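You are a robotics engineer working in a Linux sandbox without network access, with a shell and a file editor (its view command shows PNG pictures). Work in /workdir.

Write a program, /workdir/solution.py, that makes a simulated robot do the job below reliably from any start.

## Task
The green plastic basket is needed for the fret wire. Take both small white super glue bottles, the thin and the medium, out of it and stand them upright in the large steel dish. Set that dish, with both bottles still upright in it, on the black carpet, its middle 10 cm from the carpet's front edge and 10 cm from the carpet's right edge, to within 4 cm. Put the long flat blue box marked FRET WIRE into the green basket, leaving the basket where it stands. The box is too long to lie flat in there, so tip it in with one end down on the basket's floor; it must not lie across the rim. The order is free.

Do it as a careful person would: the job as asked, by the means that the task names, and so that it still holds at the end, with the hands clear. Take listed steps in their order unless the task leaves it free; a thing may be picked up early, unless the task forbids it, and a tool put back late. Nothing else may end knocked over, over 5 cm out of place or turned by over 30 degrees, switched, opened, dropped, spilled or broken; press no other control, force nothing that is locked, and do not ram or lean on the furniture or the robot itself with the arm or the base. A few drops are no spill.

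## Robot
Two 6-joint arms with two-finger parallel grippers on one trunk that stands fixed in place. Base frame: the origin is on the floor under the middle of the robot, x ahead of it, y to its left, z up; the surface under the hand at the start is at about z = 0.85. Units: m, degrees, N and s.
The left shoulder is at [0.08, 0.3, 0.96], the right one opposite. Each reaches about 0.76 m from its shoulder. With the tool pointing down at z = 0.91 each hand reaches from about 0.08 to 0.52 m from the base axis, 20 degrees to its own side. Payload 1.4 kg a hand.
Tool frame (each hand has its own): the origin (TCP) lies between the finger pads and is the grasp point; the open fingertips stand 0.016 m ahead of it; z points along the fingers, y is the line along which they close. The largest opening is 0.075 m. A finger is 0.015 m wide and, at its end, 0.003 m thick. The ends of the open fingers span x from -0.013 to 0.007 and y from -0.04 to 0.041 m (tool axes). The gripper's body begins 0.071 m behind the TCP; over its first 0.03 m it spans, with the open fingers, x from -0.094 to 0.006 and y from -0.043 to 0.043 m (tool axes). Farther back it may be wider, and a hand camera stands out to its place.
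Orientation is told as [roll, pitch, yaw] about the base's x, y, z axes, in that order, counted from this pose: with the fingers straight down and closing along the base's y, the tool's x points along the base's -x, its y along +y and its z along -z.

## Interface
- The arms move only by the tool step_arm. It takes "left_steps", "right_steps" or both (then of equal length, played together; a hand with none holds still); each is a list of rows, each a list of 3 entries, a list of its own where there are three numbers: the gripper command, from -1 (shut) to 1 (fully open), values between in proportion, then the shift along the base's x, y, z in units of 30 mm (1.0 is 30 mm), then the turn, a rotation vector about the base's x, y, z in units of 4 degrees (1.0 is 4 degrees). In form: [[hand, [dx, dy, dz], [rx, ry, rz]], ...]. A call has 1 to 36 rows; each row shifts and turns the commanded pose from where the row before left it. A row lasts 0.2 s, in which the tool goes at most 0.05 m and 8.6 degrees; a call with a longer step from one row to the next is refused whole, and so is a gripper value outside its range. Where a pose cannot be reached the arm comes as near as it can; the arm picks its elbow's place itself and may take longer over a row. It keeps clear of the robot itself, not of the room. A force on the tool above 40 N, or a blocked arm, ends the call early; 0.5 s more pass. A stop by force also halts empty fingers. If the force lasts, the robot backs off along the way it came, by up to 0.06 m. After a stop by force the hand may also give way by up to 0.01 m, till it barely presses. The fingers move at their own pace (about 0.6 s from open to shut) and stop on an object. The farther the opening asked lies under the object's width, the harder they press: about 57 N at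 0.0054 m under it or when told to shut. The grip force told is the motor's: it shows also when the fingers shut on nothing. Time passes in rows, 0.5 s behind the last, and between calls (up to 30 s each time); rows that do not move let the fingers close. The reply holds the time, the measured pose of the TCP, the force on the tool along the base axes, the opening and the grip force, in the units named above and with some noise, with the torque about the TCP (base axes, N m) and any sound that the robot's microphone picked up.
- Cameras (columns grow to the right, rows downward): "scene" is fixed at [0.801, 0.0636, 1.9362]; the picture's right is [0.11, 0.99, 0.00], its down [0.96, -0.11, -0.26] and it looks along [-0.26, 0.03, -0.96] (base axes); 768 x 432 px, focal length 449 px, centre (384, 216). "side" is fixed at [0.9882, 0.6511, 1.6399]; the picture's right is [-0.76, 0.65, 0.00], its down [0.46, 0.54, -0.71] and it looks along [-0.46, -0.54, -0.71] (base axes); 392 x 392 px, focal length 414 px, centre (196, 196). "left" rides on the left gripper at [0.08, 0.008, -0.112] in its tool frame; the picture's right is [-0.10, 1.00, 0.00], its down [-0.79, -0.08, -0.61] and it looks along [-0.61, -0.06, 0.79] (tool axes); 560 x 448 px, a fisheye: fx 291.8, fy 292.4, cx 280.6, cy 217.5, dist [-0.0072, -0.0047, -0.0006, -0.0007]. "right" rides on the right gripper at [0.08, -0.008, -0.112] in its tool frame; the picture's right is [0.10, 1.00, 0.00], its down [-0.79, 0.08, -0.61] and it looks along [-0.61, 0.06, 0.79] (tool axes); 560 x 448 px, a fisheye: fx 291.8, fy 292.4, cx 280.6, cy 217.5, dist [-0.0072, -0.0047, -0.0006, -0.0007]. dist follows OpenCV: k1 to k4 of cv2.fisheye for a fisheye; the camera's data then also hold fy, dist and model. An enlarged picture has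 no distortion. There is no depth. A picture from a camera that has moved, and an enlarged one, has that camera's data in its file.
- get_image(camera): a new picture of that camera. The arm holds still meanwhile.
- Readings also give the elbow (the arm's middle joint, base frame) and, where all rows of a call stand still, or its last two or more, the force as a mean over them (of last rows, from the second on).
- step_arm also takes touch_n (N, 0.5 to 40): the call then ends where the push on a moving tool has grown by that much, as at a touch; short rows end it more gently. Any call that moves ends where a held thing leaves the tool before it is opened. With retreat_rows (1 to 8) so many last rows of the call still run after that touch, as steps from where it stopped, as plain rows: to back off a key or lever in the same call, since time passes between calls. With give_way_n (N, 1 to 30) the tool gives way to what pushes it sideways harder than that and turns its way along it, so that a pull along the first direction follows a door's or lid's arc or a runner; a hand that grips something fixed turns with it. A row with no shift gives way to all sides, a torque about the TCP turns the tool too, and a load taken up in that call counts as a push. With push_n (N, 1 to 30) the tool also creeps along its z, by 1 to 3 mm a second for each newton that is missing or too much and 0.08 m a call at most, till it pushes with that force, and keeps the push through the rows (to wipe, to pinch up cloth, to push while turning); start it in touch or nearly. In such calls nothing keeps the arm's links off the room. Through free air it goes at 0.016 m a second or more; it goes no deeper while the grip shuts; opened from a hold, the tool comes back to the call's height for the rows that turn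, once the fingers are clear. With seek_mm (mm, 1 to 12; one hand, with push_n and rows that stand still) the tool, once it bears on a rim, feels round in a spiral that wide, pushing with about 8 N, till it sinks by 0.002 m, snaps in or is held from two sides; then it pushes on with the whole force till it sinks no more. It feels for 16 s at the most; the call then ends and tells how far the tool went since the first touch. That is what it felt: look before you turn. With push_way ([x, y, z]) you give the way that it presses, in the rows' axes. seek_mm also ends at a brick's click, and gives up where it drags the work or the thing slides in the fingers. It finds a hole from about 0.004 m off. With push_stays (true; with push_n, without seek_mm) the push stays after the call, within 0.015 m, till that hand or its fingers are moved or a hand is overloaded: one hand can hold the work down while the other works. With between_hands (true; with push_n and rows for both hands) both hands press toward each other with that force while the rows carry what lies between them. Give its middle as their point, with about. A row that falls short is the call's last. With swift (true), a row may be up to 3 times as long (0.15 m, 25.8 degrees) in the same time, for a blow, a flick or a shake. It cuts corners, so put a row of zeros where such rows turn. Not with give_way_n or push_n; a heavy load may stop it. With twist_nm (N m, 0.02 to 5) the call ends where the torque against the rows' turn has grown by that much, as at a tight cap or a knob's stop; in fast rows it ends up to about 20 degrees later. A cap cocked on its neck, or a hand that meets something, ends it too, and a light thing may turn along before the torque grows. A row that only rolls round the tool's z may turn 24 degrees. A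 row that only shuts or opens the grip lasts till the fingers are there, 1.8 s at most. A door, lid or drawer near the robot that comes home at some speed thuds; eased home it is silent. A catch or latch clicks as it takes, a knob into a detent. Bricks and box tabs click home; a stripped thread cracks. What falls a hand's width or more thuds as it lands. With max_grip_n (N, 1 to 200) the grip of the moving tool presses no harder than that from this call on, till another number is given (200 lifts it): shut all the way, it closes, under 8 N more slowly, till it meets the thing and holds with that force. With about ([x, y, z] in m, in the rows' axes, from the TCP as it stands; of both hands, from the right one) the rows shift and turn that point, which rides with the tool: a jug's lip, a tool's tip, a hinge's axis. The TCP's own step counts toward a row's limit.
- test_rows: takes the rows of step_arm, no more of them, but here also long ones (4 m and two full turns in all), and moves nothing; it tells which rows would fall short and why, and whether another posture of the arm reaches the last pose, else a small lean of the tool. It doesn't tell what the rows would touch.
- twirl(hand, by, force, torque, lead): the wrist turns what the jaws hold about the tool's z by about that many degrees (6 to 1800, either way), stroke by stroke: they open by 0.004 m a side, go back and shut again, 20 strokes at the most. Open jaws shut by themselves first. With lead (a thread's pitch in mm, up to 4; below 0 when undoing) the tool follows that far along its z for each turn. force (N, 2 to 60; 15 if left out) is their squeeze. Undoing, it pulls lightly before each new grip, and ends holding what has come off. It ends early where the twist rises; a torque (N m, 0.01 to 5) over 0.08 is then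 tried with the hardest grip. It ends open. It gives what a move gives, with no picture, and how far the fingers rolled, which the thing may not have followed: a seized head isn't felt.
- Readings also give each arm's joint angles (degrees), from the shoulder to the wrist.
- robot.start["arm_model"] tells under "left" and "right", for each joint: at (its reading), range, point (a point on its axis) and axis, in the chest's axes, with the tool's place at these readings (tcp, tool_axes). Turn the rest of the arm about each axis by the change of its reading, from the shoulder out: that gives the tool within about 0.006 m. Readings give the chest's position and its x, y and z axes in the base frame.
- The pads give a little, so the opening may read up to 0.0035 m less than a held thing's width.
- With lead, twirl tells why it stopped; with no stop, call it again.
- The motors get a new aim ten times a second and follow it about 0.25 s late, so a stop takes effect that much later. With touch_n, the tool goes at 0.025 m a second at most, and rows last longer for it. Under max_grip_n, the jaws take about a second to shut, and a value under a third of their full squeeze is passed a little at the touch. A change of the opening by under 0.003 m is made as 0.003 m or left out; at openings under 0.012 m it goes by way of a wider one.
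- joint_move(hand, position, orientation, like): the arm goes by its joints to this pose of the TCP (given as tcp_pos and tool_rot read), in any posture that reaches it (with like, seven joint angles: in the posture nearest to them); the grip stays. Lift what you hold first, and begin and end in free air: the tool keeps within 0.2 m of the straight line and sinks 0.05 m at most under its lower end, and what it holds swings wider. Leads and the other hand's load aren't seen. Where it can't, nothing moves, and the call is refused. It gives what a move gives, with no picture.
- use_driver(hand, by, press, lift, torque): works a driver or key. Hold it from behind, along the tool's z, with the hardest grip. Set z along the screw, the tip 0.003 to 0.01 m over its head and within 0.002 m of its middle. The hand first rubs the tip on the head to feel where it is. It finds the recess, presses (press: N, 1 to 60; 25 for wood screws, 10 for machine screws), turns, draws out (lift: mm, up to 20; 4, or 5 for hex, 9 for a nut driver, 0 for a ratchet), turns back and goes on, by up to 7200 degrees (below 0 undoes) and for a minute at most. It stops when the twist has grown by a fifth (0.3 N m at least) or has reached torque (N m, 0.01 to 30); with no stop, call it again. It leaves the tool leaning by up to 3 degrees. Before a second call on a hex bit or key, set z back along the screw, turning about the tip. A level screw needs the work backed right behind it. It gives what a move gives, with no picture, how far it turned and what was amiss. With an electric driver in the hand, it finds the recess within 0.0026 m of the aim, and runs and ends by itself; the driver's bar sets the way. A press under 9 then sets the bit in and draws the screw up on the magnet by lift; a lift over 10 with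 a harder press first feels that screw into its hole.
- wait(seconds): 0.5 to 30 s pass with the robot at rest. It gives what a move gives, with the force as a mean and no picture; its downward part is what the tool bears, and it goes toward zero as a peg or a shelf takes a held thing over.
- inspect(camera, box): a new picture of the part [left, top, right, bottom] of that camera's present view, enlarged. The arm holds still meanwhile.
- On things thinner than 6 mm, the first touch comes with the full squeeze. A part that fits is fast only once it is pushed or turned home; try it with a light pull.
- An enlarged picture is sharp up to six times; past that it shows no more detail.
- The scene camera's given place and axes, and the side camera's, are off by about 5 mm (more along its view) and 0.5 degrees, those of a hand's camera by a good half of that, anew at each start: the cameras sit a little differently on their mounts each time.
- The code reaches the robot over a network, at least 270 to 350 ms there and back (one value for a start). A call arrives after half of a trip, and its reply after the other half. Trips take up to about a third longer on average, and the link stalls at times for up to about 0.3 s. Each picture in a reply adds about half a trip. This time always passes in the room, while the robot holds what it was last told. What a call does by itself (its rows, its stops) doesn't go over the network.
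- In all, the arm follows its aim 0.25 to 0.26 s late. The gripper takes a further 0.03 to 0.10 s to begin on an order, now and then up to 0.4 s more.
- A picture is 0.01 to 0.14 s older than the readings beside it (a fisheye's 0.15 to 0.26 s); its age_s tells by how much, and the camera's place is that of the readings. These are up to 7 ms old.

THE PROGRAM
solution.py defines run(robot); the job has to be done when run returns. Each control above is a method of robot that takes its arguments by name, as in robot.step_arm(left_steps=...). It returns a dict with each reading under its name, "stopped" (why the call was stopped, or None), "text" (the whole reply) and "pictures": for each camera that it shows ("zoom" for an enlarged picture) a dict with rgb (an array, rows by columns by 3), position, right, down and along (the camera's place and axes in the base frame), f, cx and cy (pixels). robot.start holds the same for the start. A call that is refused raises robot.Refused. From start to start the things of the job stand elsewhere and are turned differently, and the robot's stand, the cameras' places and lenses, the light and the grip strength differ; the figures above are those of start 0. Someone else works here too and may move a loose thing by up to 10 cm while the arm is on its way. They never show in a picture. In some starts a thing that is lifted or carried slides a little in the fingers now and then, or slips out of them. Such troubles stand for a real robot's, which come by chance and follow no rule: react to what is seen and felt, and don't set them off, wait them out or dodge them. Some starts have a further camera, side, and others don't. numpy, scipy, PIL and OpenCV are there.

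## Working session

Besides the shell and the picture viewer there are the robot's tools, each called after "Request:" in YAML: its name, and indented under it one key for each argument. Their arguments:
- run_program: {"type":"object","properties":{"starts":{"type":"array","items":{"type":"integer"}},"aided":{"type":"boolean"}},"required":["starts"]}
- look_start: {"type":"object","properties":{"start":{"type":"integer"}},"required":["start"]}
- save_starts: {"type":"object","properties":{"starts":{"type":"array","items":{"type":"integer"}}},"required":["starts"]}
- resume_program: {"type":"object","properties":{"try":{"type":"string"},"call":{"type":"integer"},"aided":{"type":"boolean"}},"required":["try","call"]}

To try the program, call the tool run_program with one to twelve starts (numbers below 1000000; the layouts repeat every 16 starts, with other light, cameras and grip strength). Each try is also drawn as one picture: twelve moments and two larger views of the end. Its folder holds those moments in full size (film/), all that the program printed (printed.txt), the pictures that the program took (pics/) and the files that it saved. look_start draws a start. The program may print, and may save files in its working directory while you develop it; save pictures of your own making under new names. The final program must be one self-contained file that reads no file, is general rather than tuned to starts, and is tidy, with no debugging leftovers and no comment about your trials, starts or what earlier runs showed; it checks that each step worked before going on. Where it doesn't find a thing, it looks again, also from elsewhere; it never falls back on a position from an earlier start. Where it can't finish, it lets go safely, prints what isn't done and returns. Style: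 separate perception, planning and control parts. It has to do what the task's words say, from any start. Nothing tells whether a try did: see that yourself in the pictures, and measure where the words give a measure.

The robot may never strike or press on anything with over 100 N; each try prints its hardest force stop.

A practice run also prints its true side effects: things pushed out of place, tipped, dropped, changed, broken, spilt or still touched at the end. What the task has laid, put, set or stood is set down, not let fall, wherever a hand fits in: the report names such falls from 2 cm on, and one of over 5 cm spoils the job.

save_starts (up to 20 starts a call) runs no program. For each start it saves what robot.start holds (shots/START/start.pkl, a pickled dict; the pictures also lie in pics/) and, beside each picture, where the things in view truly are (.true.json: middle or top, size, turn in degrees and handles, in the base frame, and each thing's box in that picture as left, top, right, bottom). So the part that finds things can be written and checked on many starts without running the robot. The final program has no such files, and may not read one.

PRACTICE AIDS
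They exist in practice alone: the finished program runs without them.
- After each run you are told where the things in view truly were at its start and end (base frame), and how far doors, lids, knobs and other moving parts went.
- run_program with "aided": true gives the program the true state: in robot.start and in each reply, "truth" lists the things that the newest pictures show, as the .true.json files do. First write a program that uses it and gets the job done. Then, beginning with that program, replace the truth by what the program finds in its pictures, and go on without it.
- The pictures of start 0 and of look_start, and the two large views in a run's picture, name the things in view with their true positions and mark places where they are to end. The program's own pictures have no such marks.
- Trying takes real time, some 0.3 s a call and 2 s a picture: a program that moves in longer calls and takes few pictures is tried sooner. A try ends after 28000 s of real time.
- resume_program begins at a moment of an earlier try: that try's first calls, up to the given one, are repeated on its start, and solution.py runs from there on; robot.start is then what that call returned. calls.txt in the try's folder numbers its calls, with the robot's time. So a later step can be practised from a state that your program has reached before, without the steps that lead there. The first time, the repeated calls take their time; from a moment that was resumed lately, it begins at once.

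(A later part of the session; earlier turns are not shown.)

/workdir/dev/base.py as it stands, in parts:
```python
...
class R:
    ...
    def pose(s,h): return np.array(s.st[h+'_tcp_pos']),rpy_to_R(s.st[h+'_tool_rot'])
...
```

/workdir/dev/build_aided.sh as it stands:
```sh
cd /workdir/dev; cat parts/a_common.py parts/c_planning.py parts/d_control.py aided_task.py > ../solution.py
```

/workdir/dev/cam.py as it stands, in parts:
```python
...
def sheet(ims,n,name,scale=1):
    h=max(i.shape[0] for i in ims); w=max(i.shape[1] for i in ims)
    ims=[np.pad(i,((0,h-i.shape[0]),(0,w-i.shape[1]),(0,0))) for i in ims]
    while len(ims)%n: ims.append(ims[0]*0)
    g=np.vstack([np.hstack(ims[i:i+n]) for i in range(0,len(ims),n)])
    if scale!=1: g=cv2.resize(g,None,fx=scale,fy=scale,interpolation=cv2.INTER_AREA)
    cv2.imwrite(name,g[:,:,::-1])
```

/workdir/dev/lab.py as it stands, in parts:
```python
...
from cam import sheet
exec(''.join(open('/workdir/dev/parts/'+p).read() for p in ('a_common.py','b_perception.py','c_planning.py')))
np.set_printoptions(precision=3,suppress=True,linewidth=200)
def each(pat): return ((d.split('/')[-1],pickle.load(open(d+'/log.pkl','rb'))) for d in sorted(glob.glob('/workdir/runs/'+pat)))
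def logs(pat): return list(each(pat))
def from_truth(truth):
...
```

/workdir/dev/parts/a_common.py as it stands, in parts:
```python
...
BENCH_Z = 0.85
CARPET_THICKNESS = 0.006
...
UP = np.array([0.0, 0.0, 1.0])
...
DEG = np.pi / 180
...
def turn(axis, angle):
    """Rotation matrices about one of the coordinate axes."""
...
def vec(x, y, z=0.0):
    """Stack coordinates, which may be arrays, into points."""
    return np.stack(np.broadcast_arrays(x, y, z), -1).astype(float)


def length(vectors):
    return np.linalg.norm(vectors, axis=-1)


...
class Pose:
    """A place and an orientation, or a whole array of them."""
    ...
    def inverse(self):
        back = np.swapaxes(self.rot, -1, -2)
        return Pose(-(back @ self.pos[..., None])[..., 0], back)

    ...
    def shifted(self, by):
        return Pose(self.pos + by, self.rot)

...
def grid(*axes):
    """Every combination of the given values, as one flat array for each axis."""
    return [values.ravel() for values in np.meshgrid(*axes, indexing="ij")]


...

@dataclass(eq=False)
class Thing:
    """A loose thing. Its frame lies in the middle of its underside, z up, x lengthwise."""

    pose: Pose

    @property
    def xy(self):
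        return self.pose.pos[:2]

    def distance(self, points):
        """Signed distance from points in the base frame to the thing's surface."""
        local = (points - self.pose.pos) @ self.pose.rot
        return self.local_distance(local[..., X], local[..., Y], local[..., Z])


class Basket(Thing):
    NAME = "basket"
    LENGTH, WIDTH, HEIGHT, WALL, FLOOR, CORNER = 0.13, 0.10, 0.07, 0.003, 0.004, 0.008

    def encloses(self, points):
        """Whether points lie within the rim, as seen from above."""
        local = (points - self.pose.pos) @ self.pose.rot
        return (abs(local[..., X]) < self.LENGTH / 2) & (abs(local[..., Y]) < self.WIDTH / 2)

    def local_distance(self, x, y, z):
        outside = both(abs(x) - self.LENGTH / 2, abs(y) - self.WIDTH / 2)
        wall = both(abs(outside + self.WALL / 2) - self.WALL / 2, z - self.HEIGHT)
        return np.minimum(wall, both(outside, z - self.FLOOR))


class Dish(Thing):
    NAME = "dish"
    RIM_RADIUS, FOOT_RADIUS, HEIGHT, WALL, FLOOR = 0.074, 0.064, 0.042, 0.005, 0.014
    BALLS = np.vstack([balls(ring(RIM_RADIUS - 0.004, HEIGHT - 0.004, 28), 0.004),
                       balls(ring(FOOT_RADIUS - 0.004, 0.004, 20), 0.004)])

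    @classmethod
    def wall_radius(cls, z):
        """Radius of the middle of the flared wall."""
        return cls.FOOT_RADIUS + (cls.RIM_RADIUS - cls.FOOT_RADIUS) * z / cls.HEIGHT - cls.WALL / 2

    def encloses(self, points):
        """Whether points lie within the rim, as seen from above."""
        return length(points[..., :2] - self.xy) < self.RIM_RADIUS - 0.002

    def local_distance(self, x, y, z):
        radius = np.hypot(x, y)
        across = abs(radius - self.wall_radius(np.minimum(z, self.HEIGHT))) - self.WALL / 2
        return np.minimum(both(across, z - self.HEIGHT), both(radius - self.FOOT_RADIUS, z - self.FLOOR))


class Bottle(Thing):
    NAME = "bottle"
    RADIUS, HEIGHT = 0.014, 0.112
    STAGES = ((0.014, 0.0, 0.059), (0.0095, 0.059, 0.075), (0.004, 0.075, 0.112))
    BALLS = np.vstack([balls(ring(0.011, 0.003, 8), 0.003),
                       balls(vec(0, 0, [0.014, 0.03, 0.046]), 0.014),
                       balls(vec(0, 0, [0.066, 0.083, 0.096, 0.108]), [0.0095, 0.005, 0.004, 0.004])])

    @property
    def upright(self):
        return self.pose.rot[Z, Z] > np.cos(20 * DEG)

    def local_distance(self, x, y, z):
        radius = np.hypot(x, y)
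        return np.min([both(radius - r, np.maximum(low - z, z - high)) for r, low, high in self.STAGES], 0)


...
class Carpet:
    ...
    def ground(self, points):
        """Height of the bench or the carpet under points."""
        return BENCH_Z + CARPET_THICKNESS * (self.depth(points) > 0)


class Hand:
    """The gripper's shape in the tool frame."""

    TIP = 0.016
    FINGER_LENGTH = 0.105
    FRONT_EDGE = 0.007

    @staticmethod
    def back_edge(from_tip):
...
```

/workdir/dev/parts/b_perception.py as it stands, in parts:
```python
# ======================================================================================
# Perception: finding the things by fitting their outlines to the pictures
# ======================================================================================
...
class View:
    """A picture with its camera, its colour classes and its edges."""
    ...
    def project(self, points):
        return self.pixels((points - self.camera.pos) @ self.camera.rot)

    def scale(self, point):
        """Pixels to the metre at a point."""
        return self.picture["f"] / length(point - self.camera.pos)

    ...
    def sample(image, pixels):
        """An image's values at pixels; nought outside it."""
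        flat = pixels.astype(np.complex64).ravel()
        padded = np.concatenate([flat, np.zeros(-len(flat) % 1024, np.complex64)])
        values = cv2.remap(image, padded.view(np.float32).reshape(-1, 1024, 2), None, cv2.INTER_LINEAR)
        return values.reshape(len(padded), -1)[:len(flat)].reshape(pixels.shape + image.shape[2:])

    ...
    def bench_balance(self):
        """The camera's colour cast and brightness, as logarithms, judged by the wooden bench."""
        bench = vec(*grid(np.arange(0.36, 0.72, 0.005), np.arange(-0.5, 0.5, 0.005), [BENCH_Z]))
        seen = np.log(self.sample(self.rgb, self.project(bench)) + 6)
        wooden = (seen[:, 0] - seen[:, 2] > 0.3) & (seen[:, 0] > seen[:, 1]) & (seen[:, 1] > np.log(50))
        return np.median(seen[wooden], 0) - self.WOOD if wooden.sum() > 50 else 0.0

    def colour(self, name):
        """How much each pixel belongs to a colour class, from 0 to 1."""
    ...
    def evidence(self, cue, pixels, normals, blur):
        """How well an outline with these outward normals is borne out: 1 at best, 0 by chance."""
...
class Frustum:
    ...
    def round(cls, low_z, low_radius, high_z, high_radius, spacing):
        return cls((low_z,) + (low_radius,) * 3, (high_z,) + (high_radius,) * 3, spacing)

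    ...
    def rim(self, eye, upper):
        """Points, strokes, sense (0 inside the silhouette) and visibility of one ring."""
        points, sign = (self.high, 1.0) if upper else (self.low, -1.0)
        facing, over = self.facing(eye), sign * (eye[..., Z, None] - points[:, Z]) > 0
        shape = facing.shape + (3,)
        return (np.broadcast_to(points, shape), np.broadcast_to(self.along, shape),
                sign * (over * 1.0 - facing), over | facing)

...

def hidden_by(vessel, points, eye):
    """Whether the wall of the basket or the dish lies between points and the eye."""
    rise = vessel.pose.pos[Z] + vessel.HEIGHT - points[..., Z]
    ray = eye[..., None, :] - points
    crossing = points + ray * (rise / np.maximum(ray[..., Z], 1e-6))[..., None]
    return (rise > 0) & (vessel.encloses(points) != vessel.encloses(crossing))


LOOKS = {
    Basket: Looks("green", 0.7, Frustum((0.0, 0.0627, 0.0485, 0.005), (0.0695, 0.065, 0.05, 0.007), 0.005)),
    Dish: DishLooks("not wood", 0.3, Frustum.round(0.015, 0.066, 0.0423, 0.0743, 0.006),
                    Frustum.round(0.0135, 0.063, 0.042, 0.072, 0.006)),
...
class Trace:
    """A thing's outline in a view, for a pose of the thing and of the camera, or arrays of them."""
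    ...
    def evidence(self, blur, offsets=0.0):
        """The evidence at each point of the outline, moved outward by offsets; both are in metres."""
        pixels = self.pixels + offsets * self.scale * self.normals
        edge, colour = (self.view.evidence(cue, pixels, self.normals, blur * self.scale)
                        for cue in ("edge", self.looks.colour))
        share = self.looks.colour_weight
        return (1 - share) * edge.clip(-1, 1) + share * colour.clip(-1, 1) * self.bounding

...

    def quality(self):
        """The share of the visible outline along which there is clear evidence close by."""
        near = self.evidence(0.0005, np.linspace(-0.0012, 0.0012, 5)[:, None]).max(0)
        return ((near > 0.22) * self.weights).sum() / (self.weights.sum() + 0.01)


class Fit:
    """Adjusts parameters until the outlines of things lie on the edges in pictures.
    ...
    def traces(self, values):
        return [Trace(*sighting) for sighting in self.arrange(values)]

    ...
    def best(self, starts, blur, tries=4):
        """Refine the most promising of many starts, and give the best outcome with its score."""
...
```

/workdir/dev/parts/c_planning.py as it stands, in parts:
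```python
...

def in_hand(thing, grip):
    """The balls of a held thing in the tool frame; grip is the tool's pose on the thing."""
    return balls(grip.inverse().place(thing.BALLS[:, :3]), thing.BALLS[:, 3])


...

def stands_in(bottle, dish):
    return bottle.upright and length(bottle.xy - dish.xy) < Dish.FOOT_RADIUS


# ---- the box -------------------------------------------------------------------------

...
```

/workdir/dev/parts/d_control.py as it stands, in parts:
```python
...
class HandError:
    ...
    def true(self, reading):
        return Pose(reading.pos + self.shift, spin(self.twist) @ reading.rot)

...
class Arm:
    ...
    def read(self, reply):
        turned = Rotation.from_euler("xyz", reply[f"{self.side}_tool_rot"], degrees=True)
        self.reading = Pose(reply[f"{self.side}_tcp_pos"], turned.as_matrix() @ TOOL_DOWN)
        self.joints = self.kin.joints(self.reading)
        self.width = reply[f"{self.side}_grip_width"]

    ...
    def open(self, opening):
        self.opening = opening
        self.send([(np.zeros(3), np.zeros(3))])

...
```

View /workdir/pics/v.png

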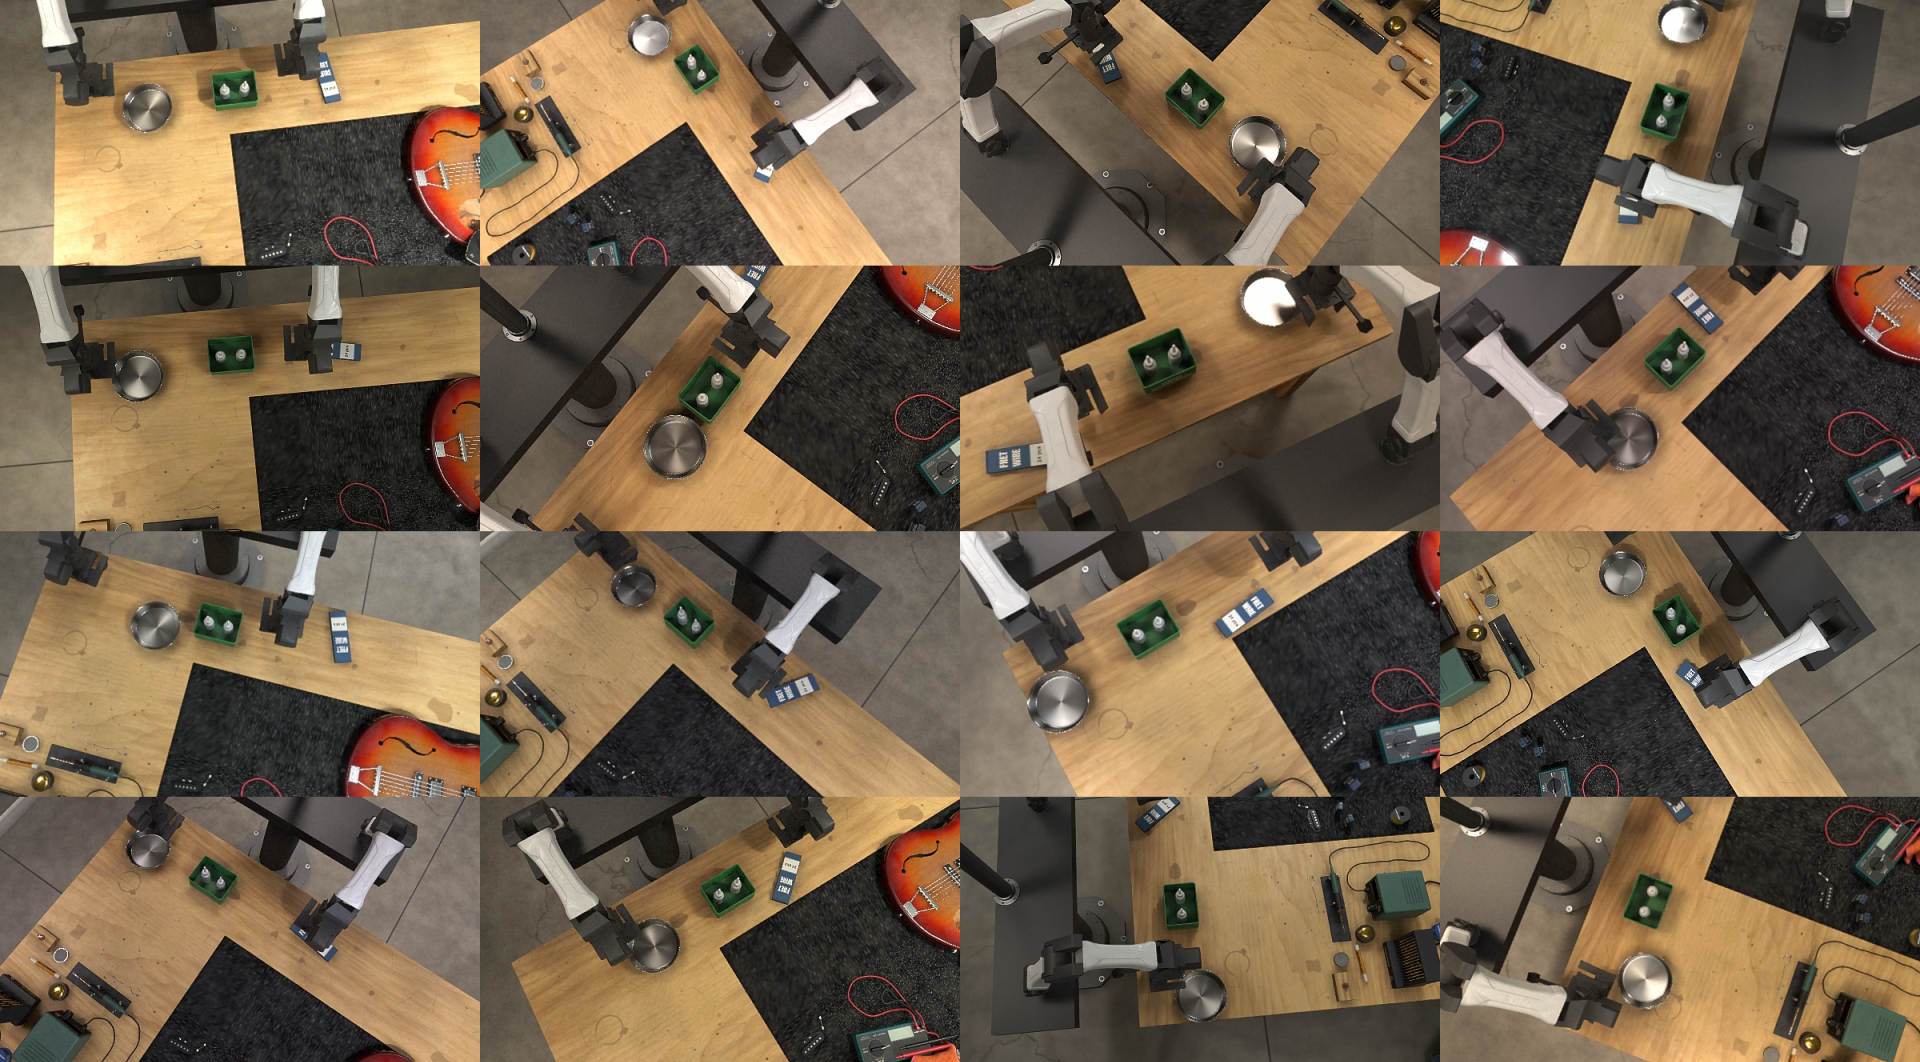

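```bash
cd /workdir/dev && python3 - <<'E'
import re
a=open('parts/a_common.py').read()
c=open('parts/c_planning.py').read()
# Room moves to the geometry part
i=c.index('@dataclass\nclass Room:'); j=c.index('def in_hand(')
c=c[:i]+c[j:]
c=c.replace('''def stands_in(bottle, dish):
    return bottle.upright and length(bottle.xy - dish.xy) < Dish.FOOT_RADIUS


''','')
open('parts/c_planning.py','w').write(c)
room='''@dataclass
class Room:
    """The carpet and the loose things, as far as they are known."""

    carpet: Carpet
    things: list

    def all(self, *kinds):
        return [thing for thing in self.things if isinstance(thing, kinds)]

    def one(self, kind):
        return next(iter(self.all(kind)), None)

    def without(self, *things):
        return Room(self.carpet, [thing for thing in self.things if thing not in things])

    def plus(self, *things):
        return Room(self.carpet, self.things + list(things))

    @property
    def vessels(self):
        return self.all(Basket, Dish)

    def floor(self, points):
        """Height of what lies under points: the bench, the carpet or a vessel's floor."""
        height = self.carpet.ground(points)
        for vessel in self.vessels:
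            height = np.where(vessel.encloses(points), vessel.pose.pos[Z] + vessel.FLOOR, height)
        return height

    def clearance(self, poses, shape, ground=True):
        """Least gap between a shape of balls at each pose and the things and the ground."""
        points = poses.place(shape[:, :3])
        gap = points[..., Z] - self.carpet.ground(points) if ground else np.full(points.shape[:-1], 1.0)
        for thing in self.things:
            near = (abs(points - thing.pose.pos) < 0.16).all(-1)
            gap[near] = np.minimum(gap[near], thing.distance(points[near]))
        return (gap - shape[:, 3]).min(-1)


'''
a=a.replace('class Hand:',room+'class Hand:')
a=a.replace('''@dataclass
class Carpet:
    """The carpet's front right corner; x runs back along its right edge, y along its front."""

    pose: Pose
''','''@dataclass
class Carpet:
    """The carpet's front right corner; x runs back along its right edge, y along its front."""

    NAME = "carpet"
    pose: Pose
''')
a=a.replace('''    def local_distance(self, x, y, z):
        radius = np.hypot(x, y)
        return np.min([both''','''    def stands_in(self, vessel):
        return self.upright and vessel.encloses(self.pose.pos)

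    def local_distance(self, x, y, z):
        radius = np.hypot(x, y)
        return np.min([both''')
a=a.replace("    RADIUS, HEIGHT = 0.014, 0.112\n","    LENGTH, HEIGHT = 0.028, 0.112\n")
a=a.replace("    RIM_RADIUS, FOOT_RADIUS, HEIGHT, WALL, FLOOR = 0.074, 0.064, 0.042, 0.005, 0.014\n","    RIM_RADIUS, FOOT_RADIUS, HEIGHT, WALL, FLOOR = 0.074, 0.064, 0.042, 0.005, 0.014\n    LENGTH = 2 * FOOT_RADIUS\n")
open('parts/a_common.py','w').write(a)
E
grep -n "stands_in\|Bottle.RADIUS" parts/*.py
cat > parts/b2_finding.py <<'E'


# ---- finding things on the bench -----------------------------------------------------

MAP_STEP = 0.004
BENCH_MAP = vec(*np.meshgrid(np.arange(0.24, 0.9, MAP_STEP), np.arange(-0.64, 0.76, MAP_STEP), indexing="ij"), BENCH_Z)
SURE, LIKELY = 0.75, 0.6


@dataclass
class Find:
    thing: object = None
    score: float = -np.inf
    quality: float = 0.0


def best_find(finds):
    return max(finds, key=lambda find: find.score, default=Find())


def colour_map(view, colour, height=0.0):
    """A colour class laid out over the bench, as if it all lay at this height."""
    return view.sample(view.colour(colour) * view.free, view.project(BENCH_MAP + height * UP))


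def peaks(heights, places, count):
    """The places of a map's highest peaks."""
    tops = (heights == ndimage.maximum_filter(heights, 13)) & (heights > 0)
    return places[tops][np.argsort(-heights[tops])[:count]]


def patches(view, colour, height, size, count):
    """The places where patches of a colour, of about this size, stand out the most."""
    share = colour_map(view, colour, height)
    near, wide = (ndimage.gaussian_filter(share, width / MAP_STEP) for width in (size / 3, size))
    return peaks(near - wide - 0.03, BENCH_MAP, count)


def around(place, reach, step, yaws=(0.0,), tips=(0.0,)):
    """Rows of x, y, yaw and tipping angle that cover the ground round a place."""
    offsets = np.arange(-reach, reach + step / 2, step)
    return np.column_stack(grid(place[X] + offsets, place[Y] + offsets, yaws, tips))


def resting(kind, values, floor):
    """A thing that stands at x, y and yaw and is then tipped up about its -x edge."""
    x, y, yaw, tip = np.moveaxis(values, -1, 0)
    half = Pose([kind.LENGTH / 2, 0, 0])
    edge = Pose(vec(x, y), turn(Z, yaw)) @ half.inverse()
    return kind(edge.shifted(vec(0, 0, floor(edge.pos))) @ Pose(rot=turn(Y, -tip)) @ half)


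def locate(view, kind, starts, floor, vessels=(), blur=0.002, tipping=False):
    """Fit a thing that rests on the floor, from many starts; unless tipping, each keeps its slope."""
    if not len(starts):
        return Find()
    yaw_spread = 1e3 if kind is Dish or kind is Bottle and not starts[:, 3].any() else 0.15
    fit = Fit(lambda values: [(view, resting(kind, values, floor), view.camera, vessels)],
              [0.01, 0.01, min(yaw_spread, 0.15), 0.15 if tipping else 1e-6])
    values, score = fit.best(starts, blur)
    return Find(resting(kind, values, floor), score, fit.traces(values)[0].quality())


def possible(kind, starts, room, propped):
    """The starts at which a thing would not reach into another and, if so asked, lean on one."""
    poses = resting(kind, starts, room.floor).pose
    gap = room.clearance(poses.shifted(0.002 * UP), kind.BALLS, ground=False)
    if propped:
        raised = kind.BALLS[:, X if kind is Box else Z] > (-0.04 if kind is Box else 0.025)
        gap = np.where(room.clearance(poses, kind.BALLS[raised], ground=False) < 0.007, gap, -1)
    return starts[gap > -0.004]


def find_carpet(view):
    corner = lambda values: Carpet(Pose(vec(values[..., 0], values[..., 1], BENCH_Z + CARPET_THICKNESS),
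                                        turn(Z, values[..., 2])))
    fit = Fit(lambda values: [(view, corner(values), view.camera, ())], [0.02, 0.02, 0.1])
    starts = grid(np.arange(0.36, 0.85, 0.014), np.arange(-0.55, 0.55, 0.014), np.arange(-24, 25, 6) * DEG)
    values, score = fit.best(np.column_stack(starts), 0.008)
    return Find(corner(values), score, fit.traces(values)[0].quality(0.003))


def basket_spots(view, room):
    return patches(view, "green", 0.04, 0.1, 2)


def dish_spots(view, room):
    places = BENCH_MAP[::2, ::2]
    scores = [Trace(view, Dish(Pose(row)), view.camera).score(0.004) for row in places]
    return peaks(np.array(scores), places, 3)


def box_spots(view, room):
    return patches(view, "blue", 0.02, 0.12, 2)


def bottle_spots(view, room):
    places = patches(view, "pale", 0.014, 0.04, 30)
    for thing in room.things:
        places = places[thing.distance(places + 0.014 * UP) > 0.012]
    return places[:6]


def find_basket(view, room, place):
    return locate(view, Basket, around(place, 0.032, 0.004, np.arange(0, 180, 6) * DEG), room.carpet.ground, blur=0.003)


def find_dish(view, room, place):
    return locate(view, Dish, around(place, 0.018, 0.003), room.carpet.ground)


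def find_box(view, room, place):
    """The box lies flat, slopes up on something or lies across the basket's rim."""
    headings = np.arange(0, 360, 5) * DEG
    starts = around(place, 0.056, 0.004, headings[:36])
    flat = locate(view, Box, possible(Box, starts, room, False), room.floor, room.vessels, 0.003)
    if not any(length(thing.xy - place[:2]) < 0.17 for thing in room.things):
        return flat
    starts = around(place, 0.084, 0.006, headings[::2], np.arange(12, 56, 6) * DEG)
    sloped = locate(view, Box, possible(Box, starts, room, True), room.floor, room.vessels, 0.003, tipping=True)
    finds = [flat, sloped]
    for vessel in room.vessels:
        if length(vessel.xy - place[:2]) < 0.09:
            top = vessel.pose.pos[Z] + vessel.HEIGHT
            finds.append(locate(view, Box, around(vessel.xy, 0.048, 0.004, headings[:36]), lambda _: top, blur=0.003))
    return best_find(finds)


def find_standing_bottle(view, room, place):
    return locate(view, Bottle, possible(Bottle, around(place, 0.06, 0.003), room, False), room.floor, room.vessels)


def find_bottle(view, room, place):
    """A bottle stands, lies or leans on something."""
    headings = np.arange(0, 360, 10) * DEG
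    lying = possible(Bottle, around(place, 0.09, 0.006, headings, [90 * DEG]), room, False)
    leaning = possible(Bottle, around(place, 0.078, 0.006, headings, np.arange(20, 85, 8) * DEG), room, True)
    return best_find([find_standing_bottle(view, room, place),
                      locate(view, Bottle, lying, room.floor, room.vessels, 0.003),
                      locate(view, Bottle, leaning, room.floor, room.vessels, 0.003, tipping=True)])


class Eyes:
    """Takes pictures and finds the things in them."""

    SEARCHES = ((Basket, basket_spots, find_basket), (Dish, dish_spots, find_dish), (Box, box_spots, find_box))

    def __init__(self, robot):
        self.robot = robot
        self.balances = {name: View(picture).bench_balance() for name, picture in robot.start["pictures"].items()}

    def overview(self, camera):
        return View(self.robot.get_image(camera=camera)["pictures"][camera], self.balances[camera])

    def close_up(self, camera, overview, place):
        """An enlarged view of the ground round a place."""
        centre, half = overview.project(place + 0.03 * UP), 0.125 * overview.scale(place)
        height, width = overview.free.shape
        corners = np.array([centre.real, centre.imag]) + [[-half], [half]]
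        box = np.clip(corners, 0, [width, height]).astype(int)
        if "dist" in overview.picture or np.diff(box, axis=0).min() < 20:
            return overview
        return View(self.robot.inspect(camera=camera, box=box.ravel().tolist())["pictures"]["zoom"], overview.balance)

    def search(self, camera, overview, room):
        """The room with those of its missing things added that this camera shows."""
        views = {}
        for kind, spots, find in self.SEARCHES:
            for place in spots(overview, room) if room.one(kind) is None else ():
                view = self.close_up(camera, overview, place)
                found = find(view, room, place)
                print('   ', kind.NAME, place[:2], 'q %.2f s %.3f' % (found.quality, found.score))
                if found.quality > LIKELY:
                    room, views[found.thing] = room.plus(found.thing), view
                    break

        def add_bottles(room, view, place, find, least):
            while len(room.all(Bottle)) < 2:
                found = find(view, room, place)
                print('    bottle', find.__name__, 'q %.2f s %.3f' % (found.quality, found.score))
                if found.quality < least:
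                    break
                room = room.plus(found.thing)
            return room

        for find, least in ((find_standing_bottle, SURE), (find_bottle, LIKELY)):
            for vessel in room.vessels:
                if len(room.all(Bottle)) < 2:
                    views[vessel] = views.get(vessel) or self.close_up(camera, overview, vessel.pose.pos)
                    room = add_bottles(room, views[vessel], vessel.pose.pos, find, least)
        for place in bottle_spots(overview, room):
            if len(room.all(Bottle)) < 2:
                room = add_bottles(room, self.close_up(camera, overview, place), place, find_bottle, LIKELY)
        return room
E
python3 - <<'E'
b=open('/workdir/dev/parts/b_perception.py').read()
b=b.replace('''def hidden_by(vessel''','''class CarpetLooks(Looks):
    """Only the two edges that meet at the carpet's front right corner are traced."""

    def parts(self, eye):
        run, shape = np.arange(0.004, 0.3, 0.008), eye.shape[:-1] + (74, 3)
        points = np.vstack([vec(run, 0), vec(0, run)])
        strokes = np.repeat([[0.008, 0, 0], [0, -0.008, 0]], len(run), 0)
        return [(np.broadcast_to(points, shape), np.broadcast_to(strokes, shape),
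                 np.ones(shape[:-1]), np.ones(shape[:-1], bool))]


def hidden_by(vessel''')
b=b.replace('''LOOKS = {
''','''LOOKS = {
    Carpet: CarpetLooks("dark", 0.8),
''')
b=b.replace('''    def quality(self):
        """The share of the visible outline along which there is clear evidence close by."""
        near = self.evidence(0.0005, np.linspace(-0.0012, 0.0012, 5)[:, None]).max(0)''','''    def quality(self, within=0.0012):
        """The share of the visible outline along which there is clear evidence close by."""
        near = self.evidence(0.0005, np.linspace(-within, within, 5)[:, None]).max(0)''')
open('/workdir/dev/parts/b_perception.py','w').write(b)
l=open('/workdir/dev/lab.py').read()
l=l.replace("'b_perception.py',","'b_perception.py','b2_finding.py',")
open('/workdir/dev/lab.py','w').write(l)
E
cat > q1.py <<'E'
from lab import *
for n in range(16):
    st=pickle.load(open(f'../shots/{n}/start.pkl','rb')); T=from_truth(json.load(open(f'../shots/{n}/pics/000_scene.true.json'))['things'])
    out=[]
    for cam in ('scene','side'):
        p=st['pictures'][cam]; v=View(p); v=View(p,v.bench_balance()); t0=time.time()
        f=find_carpet(v); out.append('%s %s yaw %.1f q %.2f s %.2f %.1fs'%(cam,((f.thing.goal-T['carpet'].goal)*1000).round()[:2],np.degrees(f.thing.pose.yaw),f.quality,f.score,time.time()-t0))
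    print(n,' | '.join(out))
E
python3 q1.py
```

```text
parts/a_common.py:196:    def stands_in(self, vessel):
parts/c_planning.py:331:    load = [bottle for bottle in bottles if stands_in(bottle, dish)]
0 scene [11. 15.] yaw 0.2 q 0.98 s 0.43 0.4s | side [ 5. 10.] yaw 0.3 q 0.98 s 0.44 0.3s
1 scene [ 2. -1.] yaw -0.2 q 0.98 s 0.43 0.4s | side [-7. 15.] yaw -0.1 q 0.98 s 0.39 0.3s
2 scene [-0. 12.] yaw 0.2 q 0.98 s 0.38 0.4s | side [-2. 16.] yaw 0.2 q 0.98 s 0.44 0.3s
3 scene [ 0. -1.] yaw 0.2 q 0.91 s 0.36 0.3s | side [2. 2.] yaw -0.5 q 0.98 s 0.40 0.3s
4 scene [3. 9.] yaw -0.1 q 0.98 s 0.43 0.3s | side [3. 5.] yaw -0.5 q 0.98 s 0.39 0.3s
5 scene [  0. -11.] yaw -0.5 q 0.98 s 0.42 0.4s | side [4. 9.] yaw -0.3 q 0.98 s 0.34 0.3s
6 scene [ 1. 11.] yaw 0.1 q 0.87 s 0.32 0.4s | side [-1.  5.] yaw -0.0 q 0.98 s 0.45 0.3s
7 scene [-3.  0.] yaw 0.0 q 0.98 s 0.41 0.4s | side [-2.  1.] yaw -0.3 q 0.98 s 0.45 0.3s
8 scene [ 6. 16.] yaw 0.4 q 0.98 s 0.44 0.3s | side [ 8. 11.] yaw 0.1 q 0.98 s 0.42 0.3s
9 scene [-5.  1.] yaw 0.2 q 0.98 s 0.44 0.3s | side [2. 6.] yaw 0.1 q 0.89 s 0.34 0.3s
10 scene [-4.  3.] yaw -0.3 q 0.98 s 0.42 0.4s | side [-0.  3.] yaw 0.0 q 0.98 s 0.38 0.3s
11 scene [-7.  6.] yaw 0.2 q 0.98 s 0.43 0.4s | side [2. 0.] yaw -0.1 q 0.98 s 0.38 0.3s
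12 scene [  2. -11.] yaw -0.5 q 0.98 s 0.45 0.4s | side [7. 1.] yaw -0.2 q 0.98 s 0.43 0.3s
13 scene [ 8. -0.] yaw 0.3 q 0.98 s 0.42 0.4s | side [-0.  2.] yaw -0.1 q 0.98 s 0.45 0.4s
14 scene [ 3. 19.] yaw 0.4 q 0.98 s 0.40 0.6s | side [-5. -1.] yaw -0.0 q 0.98 s 0.35 0.4s
15 scene [-10.   6.] yaw -0.2 q 0.98 s 0.40 0.4s | side [5. 6.] yaw -0.0 q 0.98 s 0.38 0.3s
```

```bash
cd /workdir/dev && sed -i 's/if stands_in(bottle, dish)\]/if bottle.stands_in(dish)]/' parts/c_planning.py && cat >> lab.py <<'E'
class Replay:
    """fake robot for one logged survey"""
    def __init__(s,first,over,zooms): s.start={'pictures':{'scene':first}}; s.over=over; s.zooms=zooms; s.n=0
    def get_image(s,camera): return {'pictures':{'scene':s.over}}
    def inspect(s,camera,box):
        s.n+=1; p=s.over; c=np.array([(box[0]+box[2])/2,(box[1]+box[3])/2])
        d=p['along']+(c[0]-p['cx'])/p['f']*np.array(p['right'])+(c[1]-p['cy'])/p['f']*np.array(p['down'])
        for z in s.zooms:
            zz=d@z['along']; u=np.array([z['cx']+z['f']*(d@z['right'])/zz,z['cy']+z['f']*(d@z['down'])/zz]); h,w=z['rgb'].shape[:2]
            if length(u-[w/2,h/2])/z['f']<0.04: return {'pictures':{'zoom':z}}
        q=dict(p); S=4; q['rgb']=cv2.resize(p['rgb'][box[1]:box[3],box[0]:box[2]],None,fx=S,fy=S,interpolation=cv2.INTER_CUBIC); q['f']=p['f']*S; q['cx']=(p['cx']-box[0])*S; q['cy']=(p['cy']-box[1])*S
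        return {'pictures':{'zoom':q}}
def centre_of(t):
    return t.pose.place(vec([0],0,{'bottle':.0295,'box':.007,'dish':.021,'basket':.035}[t.NAME]))[0]
def compare(room,T):
    out=[]
    for th in room.things:
        c=T['bottles'] if th.NAME=='bottle' else [T[th.NAME]] if th.NAME in T else []
        if not c: out.append(th.NAME+' NOTRUTH'); continue
        t=min(c,key=lambda t:length(t.centre-centre_of(th))); d=(centre_of(th)-t.centre)*1000; tilt=np.degrees(np.arccos(min(1,th.pose.rot[2,2])))
        out.append('%s(%.0f %.0f %.0f%s)'%(th.NAME[:3],*d,' t%.0f/%.0f'%(tilt,t.tilt) if max(tilt,t.tilt)>2 else ''))
    return ' '.join(out)
E
cat > q2.py <<'E'
from lab import *
import io,contextlib
for name,L in each(sys.argv[1]):
    carpet=None
    for i,e in enumerate(L):
        if not e['tag'].startswith('scene survey'): continue
        r=Replay(L[0]['pic'],e['pic'],[x['pic'] for x in L[i+1:i+4] if x['tag'].startswith('zoom')]); eyes=Eyes(r); t0=time.time()
        v=eyes.overview('scene'); carpet=carpet or find_carpet(v).thing
        buf=io.StringIO()
        with contextlib.redirect_stdout(buf): room=eyes.search('scene',v,Room(carpet,[]))
        print(name,e['tag'][-1],compare(room,from_truth(e['truth'])),'| q',' '.join(l.split('q ')[1].split()[0] for l in buf.getvalue().splitlines()),'%.0fs'%(time.time()-t0),r.n,flush=True)
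E
(python3 q2.py '007_start1*' > /tmp/a.txt & python3 q2.py '007_start2*' > /tmp/b.txt; wait); cat /tmp/a.txt /tmp/b.txt
```

```text
007_start16 0 bas(-1 1 -0) dis(0 1 0) box(-2 1 0) bot(-1 1 0) bot(-1 0 0) | q 0.96 0.99 0.97 0.92 0.92 6s 3
007_start16 1 bas(-1 1 -0) dis(-1 0 0) box(-2 1 0) bot(-1 1 0) bot(-1 0 0) | q 0.97 0.99 0.97 0.93 0.91 5s 3
007_start16 2 bas(-1 1 -0) dis(-1 0 0) box(-2 1 0) bot(-1 1 0) bot(-0 -0 1) | q 0.96 0.99 0.97 0.93 0.44 0.93 5s 3
007_start16 3 bas(-1 1 -0) dis(-1 0 0) box(-2 1 0) bot(-0 0 1) bot(-0 -0 1) | q 0.98 0.98 0.97 0.45 0.92 0.89 5s 3
007_start16 4 bas(-1 1 -0) dis(-1 1 0) box(-2 1 0) bot(-1 2 1) bot(-1 1 1) | q 0.97 0.98 0.97 0.47 0.87 0.90 5s 3
007_start16 5 bas(-1 1 -0) dis(-1 1 0) box(-1 -0 2 t31/29) bot(-1 2 1) bot(-1 1 1) | q 0.87 0.98 0.97 0.47 0.87 0.90 25s 3
007_start17 0 bas(-0 7 -0) dis(-1 9 -0) box(1 5 -0) bot(-0 8 0) bot(-0 7 0) | q 0.94 0.99 0.97 0.93 0.93 5s 3
007_start17 1 bas(-1 8 -0) dis(0 6 0) box(1 5 -0) bot(-0 8 0) bot(0 7 0) | q 0.95 0.99 0.98 0.94 0.95 4s 3
007_start17 2 bas(-0 8 -0) dis(0 6 0) box(1 5 -0) bot(-0 6 0) bot(0 7 1) | q 0.92 0.98 0.97 0.95 0.44 0.89 5s 3
007_start17 3 bas(-1 8 -0) dis(0 6 0) box(1 5 -0) bot(-1 7 0) bot(0 7 1) | q 0.90 0.98 0.97 0.88 0.20 0.91 5s 3
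007_start17 4 bas(-0 8 -0) dis(0 6 0) box(1 5 -0) bot(1 6 1) bot(0 6 1) | q 0.88 0.96 0.97 0.33 0.92 0.92 4s 3
007_start17 5 bas(-0 8 -0) dis(-2 5 0) box(1 5 -0) bot(-1 5 1) bot(-1 6 1) | q 0.88 0.97 0.97 0.33 0.91 0.86 4s 3
007_start17 6 dis(-2 5 0) box(10 -11 -51 t0/38) bot(-1 5 1) bot(-1 6 1) | q 0.41 0.44 0.97 0.66 0.92 0.89 3s 4
007_start18 0 bas(-6 -6 -0) dis(-6 -6 -0) box(-7 -9 -0) bot(-6 -6 0) bot(-6 -7 0) | q 0.76 0.99 0.90 0.94 0.88 5s 3
007_start18 1 bas(-6 -7 -0) dis(-6 -6 -0) box(-7 -9 -0) bot(-7 -7 0) bot(-5 -5 0) | q 0.77 0.97 0.87 0.88 0.27 0.93 5s 3
007_start18 2 bas(-6 -7 -0) dis(-6 -6 -0) box(-7 -9 -0) bot(-5 -5 0) bot(-5 -6 0) | q 0.78 0.97 0.85 0.27 0.93 0.92 4s 3
007_start18 3 bas(-6 -7 -0) dis(-9 -7 -0) box(-7 -9 -0) bot(-9 -6 0) bot(-8 -6 0) | q 0.77 0.92 0.87 0.29 0.83 0.81 4s 3
007_start20 0 bas(-0 6 -0) dis(-0 8 -0) box(-2 5 -0) bot(-0 6 0) bot(-1 6 0) | q 0.75 0.97 0.95 0.89 0.84 5s 3
007_start20 1 bas(-0 6 -0) dis(-0 7 -0) box(-2 5 -0) bot(-0 6 0) bot(-1 6 0) | q 0.75 0.97 0.96 0.89 0.84 5s 3
007_start20 2 bas(-0 6 -0) dis(0 7 0) box(-2 5 -0) bot(-0 6 0) bot(-1 6 0) | q 0.75 0.98 0.97 0.89 0.84 5s 3
007_start20 3 bas(-0 6 -0) dis(0 7 0) box(-2 5 -0) bot(-0 6 0) bot(-1 7 1) | q 0.73 0.98 0.96 0.88 0.15 0.89 5s 3
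007_start20 4 bas(-0 6 -0) dis(0 7 -0) box(-2 5 -0) bot(0 7 0) bot(-1 7 0) | q 0.76 0.94 0.95 0.17 0.85 0.86 5s 3
007_start20 5 bas(-0 6 -0) dis(-2 6 -0) box(-2 5 -0) bot(-2 6 0) bot(-2 5 0) | q 0.73 0.93 0.96 0.15 0.89 0.94 5s 3
007_start20 6 bas(-0 6 -0) dis(-2 6 -0) box(-2 6 -2 t27/29) bot(-2 6 0) bot(-2 5 0) | q 0.72 0.91 0.92 0.38 0.89 0.92 24s 3
007_start23 0 bas(-5 3 -0) dis(-6 4 -0) box(-5 3 -0) bot(-5 3 0) bot(-5 3 0) | q 0.90 0.99 0.97 0.91 0.90 16s 3
007_start23 1 bas(-5 3 -0) dis(-6 4 -0) box(-5 2 -0) bot(-5 3 0) bot(-7 5 0) | q 0.90 0.97 0.97 0.90 0.32 0.86 15s 3
007_start23 2 bas(-5 3 -0) dis(-6 4 -0) box(-5 3 -0) bot(-6 5 0) bot(-6 4 0) | q 0.91 0.97 0.97 0.37 0.87 0.87 15s 3
007_start23 3 bas(-5 3 -0) dis(-7 2 -0) box(-5 2 -0) bot(-8 3 1) bot(-6 3 0) | q 0.89 0.96 0.97 0.37 0.86 0.85 12s 3
007_start23 4 bas(-5 3 -0) dis(-7 2 -0) box(-5 3 -0) bot(-8 3 1) bot(-6 3 1) | q 0.90 0.96 0.96 0.35 0.88 0.85 12s 3
007_start23 5 bas(-5 3 -0) dis(-7 2 -0) box(-5 2 -0) bot(-8 3 1) bot(-6 3 0) | q 0.90 0.96 0.96 0.25 0.88 0.85 12s 3
007_start23 6 bas(-5 3 -0) dis(-7 2 -0) box(-5 3 -0) bot(-8 3 1) bot(-6 3 1) | q 0.92 0.96 0.97 0.25 0.90 0.85 12s 3
007_start23 7 bas(-5 3 -0) dis(-7 2 -0) box(-5 2 -0) bot(-8 3 1) bot(-6 3 1) | q 0.90 0.96 0.96 0.25 0.88 0.85 12s 3
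007_start23 8 bas(-5 3 -0) dis(-7 2 0) box(-5 3 -0) bot(-8 3 1) bot(-6 3 1) | q 0.89 0.96 0.97 0.33 0.88 0.85 12s 3
007_start29 0 bas(1 -5 0) dis(1 -7 0) box(3 -4 0) bot(1 -5 1) bot(2 -5 1) | q 0.94 0.98 0.95 0.94 0.90 3s 3
007_start29 1 bas(1 -5 0) dis(3 -3 0) box(3 -4 0) bot(1 -5 1) bot(2 -5 1) | q 0.95 0.99 0.94 0.93 0.93 3s 3
```

```bash
cd /workdir/dev && (python3 q2.py '006_start[04]' > /tmp/a.txt & python3 q2.py '006_start*3' > /tmp/b.txt; wait); cat /tmp/a.txt /tmp/b.txt | cut -c1-200; cat > v5.py <<'E'
from lab import *
L=logs('007_start17')[0][1]
i=[i for i,e in enumerate(L) if e['tag']=='scene survey 6'][0]
ims=[L[i]['pic']['rgb'],L[i+1]['pic']['rgb']]
print([(t['name'],t.get('centre'),t.get('yaw'),t.get('tilt')) for t in L[i]['truth'] if 'batt' in t['name'] or 'fret' in t['name']])
v=View(L[i]['pic'],View(L[0]['pic']).bench_balance()); print(basket_spots(v,None))
sheet(ims,2,'../pics/v.png')
E
python3 v5.py
```

```text
006_start0 0 bas(10 9 -0) dis(13 9 0) box(8 10 -0) bot(10 9 0) bot(11 8 0) | q 0.91 0.99 0.97 0.84 0.83 5s 3
006_start0 1 bas(10 8 0) dis(13 9 0) box(8 10 -0) bot(10 9 1) bot(10 8 1) | q 0.91 0.99 0.97 0.87 0.86 4s 3
006_start0 2 bas(10 8 -0) dis(13 9 0) box(8 10 -0) bot(10 9 0) bot(11 8 0) | q 0.86 0.99 0.97 0.88 0.86 4s 3
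006_start0 3 bas(10 9 0) dis(13 9 0) box(8 10 -0) bot(10 9 1) bot(11 8 1) | q 0.89 0.99 0.97 0.85 0.90 4s 3
006_start0 4 bas(10 8 -0) dis(13 9 0) box(8 10 -0) bot(10 9 0) bot(11 9 0) | q 0.89 0.99 0.97 0.87 0.88 5s 3
006_start0 5 bas(10 8 -0) dis(13 9 0) box(8 10 -0) bot(10 9 0) bot(12 9 1) | q 0.88 0.95 0.97 0.89 0.31 0.86 4s 3
006_start0 6 bas(10 9 -0) dis(13 9 0) box(8 10 -0) bot(12 9 1) bot(11 9 1) | q 0.88 0.96 0.97 0.38 0.87 0.82 4s 3
006_start0 7 bas(10 9 -0) dis(10 10 0) box(8 10 -0) bot(10 10 1) bot(10 10 1) | q 0.91 0.92 0.96 0.40 0.80 0.71 0.38 0.71 16s 3
006_start13 0 bas(8 -5 0) dis(10 -6 0) box(8 -5 0) bot(8 -5 1) bot(8 -6 1) | q 0.81 0.98 0.97 0.90 0.90 5s 3
006_start13 1 bas(8 -5 0) dis(10 -6 0) box(8 -5 0) bot(8 -5 1) bot(8 -6 1) | q 0.85 0.98 0.97 0.93 0.88 15s 3
006_start13 2 bas(7 -5 0) dis(10 -6 0) box(8 -5 0) bot(8 -5 1) bot(8 -6 1) | q 0.84 0.98 0.97 0.92 0.91 12s 3
006_start13 3 bas(7 -5 0) dis(10 -6 0) box(7 -5 0) bot(8 -5 1) bot(8 -6 1) | q 0.83 0.98 0.97 0.94 0.88 13s 3
006_start13 4 bas(7 -5 0) dis(10 -6 0) box(7 -5 0) bot(8 -5 1) bot(9 -6 1) | q 0.80 0.98 0.97 0.93 0.24 0.90 12s 3
006_start13 5 bas(7 -5 0) dis(10 -6 0) box(7 -5 0) bot(7 -5 1) bot(9 -6 1) | q 0.82 0.98 0.97 0.92 0.23 0.88 10s 3
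006_start13 6 bas(7 -4 0) dis(10 -6 0) box(7 -5 0) bot(7 -5 1) bot(9 -6 1) | q 0.84 0.96 0.97 0.94 0.31 0.88 11s 3
006_start3 0 bas(0 -8 -0) dis(1 -11 0) box(1 -4 -0) bot(0 -7 0) bot(0 -7 0) | q 0.87 0.99 0.90 0.88 0.85 3s 3
006_start3 1 bas(0 -8 -0) dis(1 -11 0) box(1 -4 -0) bot(1 -7 0) bot(0 -7 0) | q 0.83 0.99 0.90 0.86 0.83 3s 3
006_start3 2 bas(1 -7 -0) dis(1 -11 0) box(1 -4 -0) bot(0 -7 0) bot(1 -7 0) | q 0.89 0.99 0.91 0.91 0.89 10s 3
006_start3 3 bas(1 -8 -0) dis(1 -11 0) box(1 -4 -0) bot(0 -7 0) bot(0 -10 1) | q 0.86 0.99 0.90 0.86 0.42 0.85 9s 3
006_start3 4 bas(0 -7 -0) dis(1 -11 0) box(1 -4 -0) bot(1 -11 1) bot(0 -10 1) | q 0.89 0.96 0.90 0.32 0.77 0.85 9s 3
006_start3 5 bas(0 -7 -0) dis(2 -6 0) box(1 -4 -0) bot(4 -8 1) bot(2 -7 1) | q 0.88 0.90 0.91 0.26 0.84 0.84 10s 3
006_start3 6 bas(0 -7 -0) dis(2 -7 0) box(-0 -8 -9 t22/29) bot(4 -8 1) bot(2 -7 1) | q 0.78 0.90 0.75 0.39 0.86 0.82 16s 3
[('fret wire box', [0.54, -0.107, 0.908], 79.0, 38), ('used battery box', [0.519, -0.105, 0.885], -101.0, 0)]
[[ 0.504 -0.144  0.85 ]
 [ 0.528 -0.052  0.85 ]]
```

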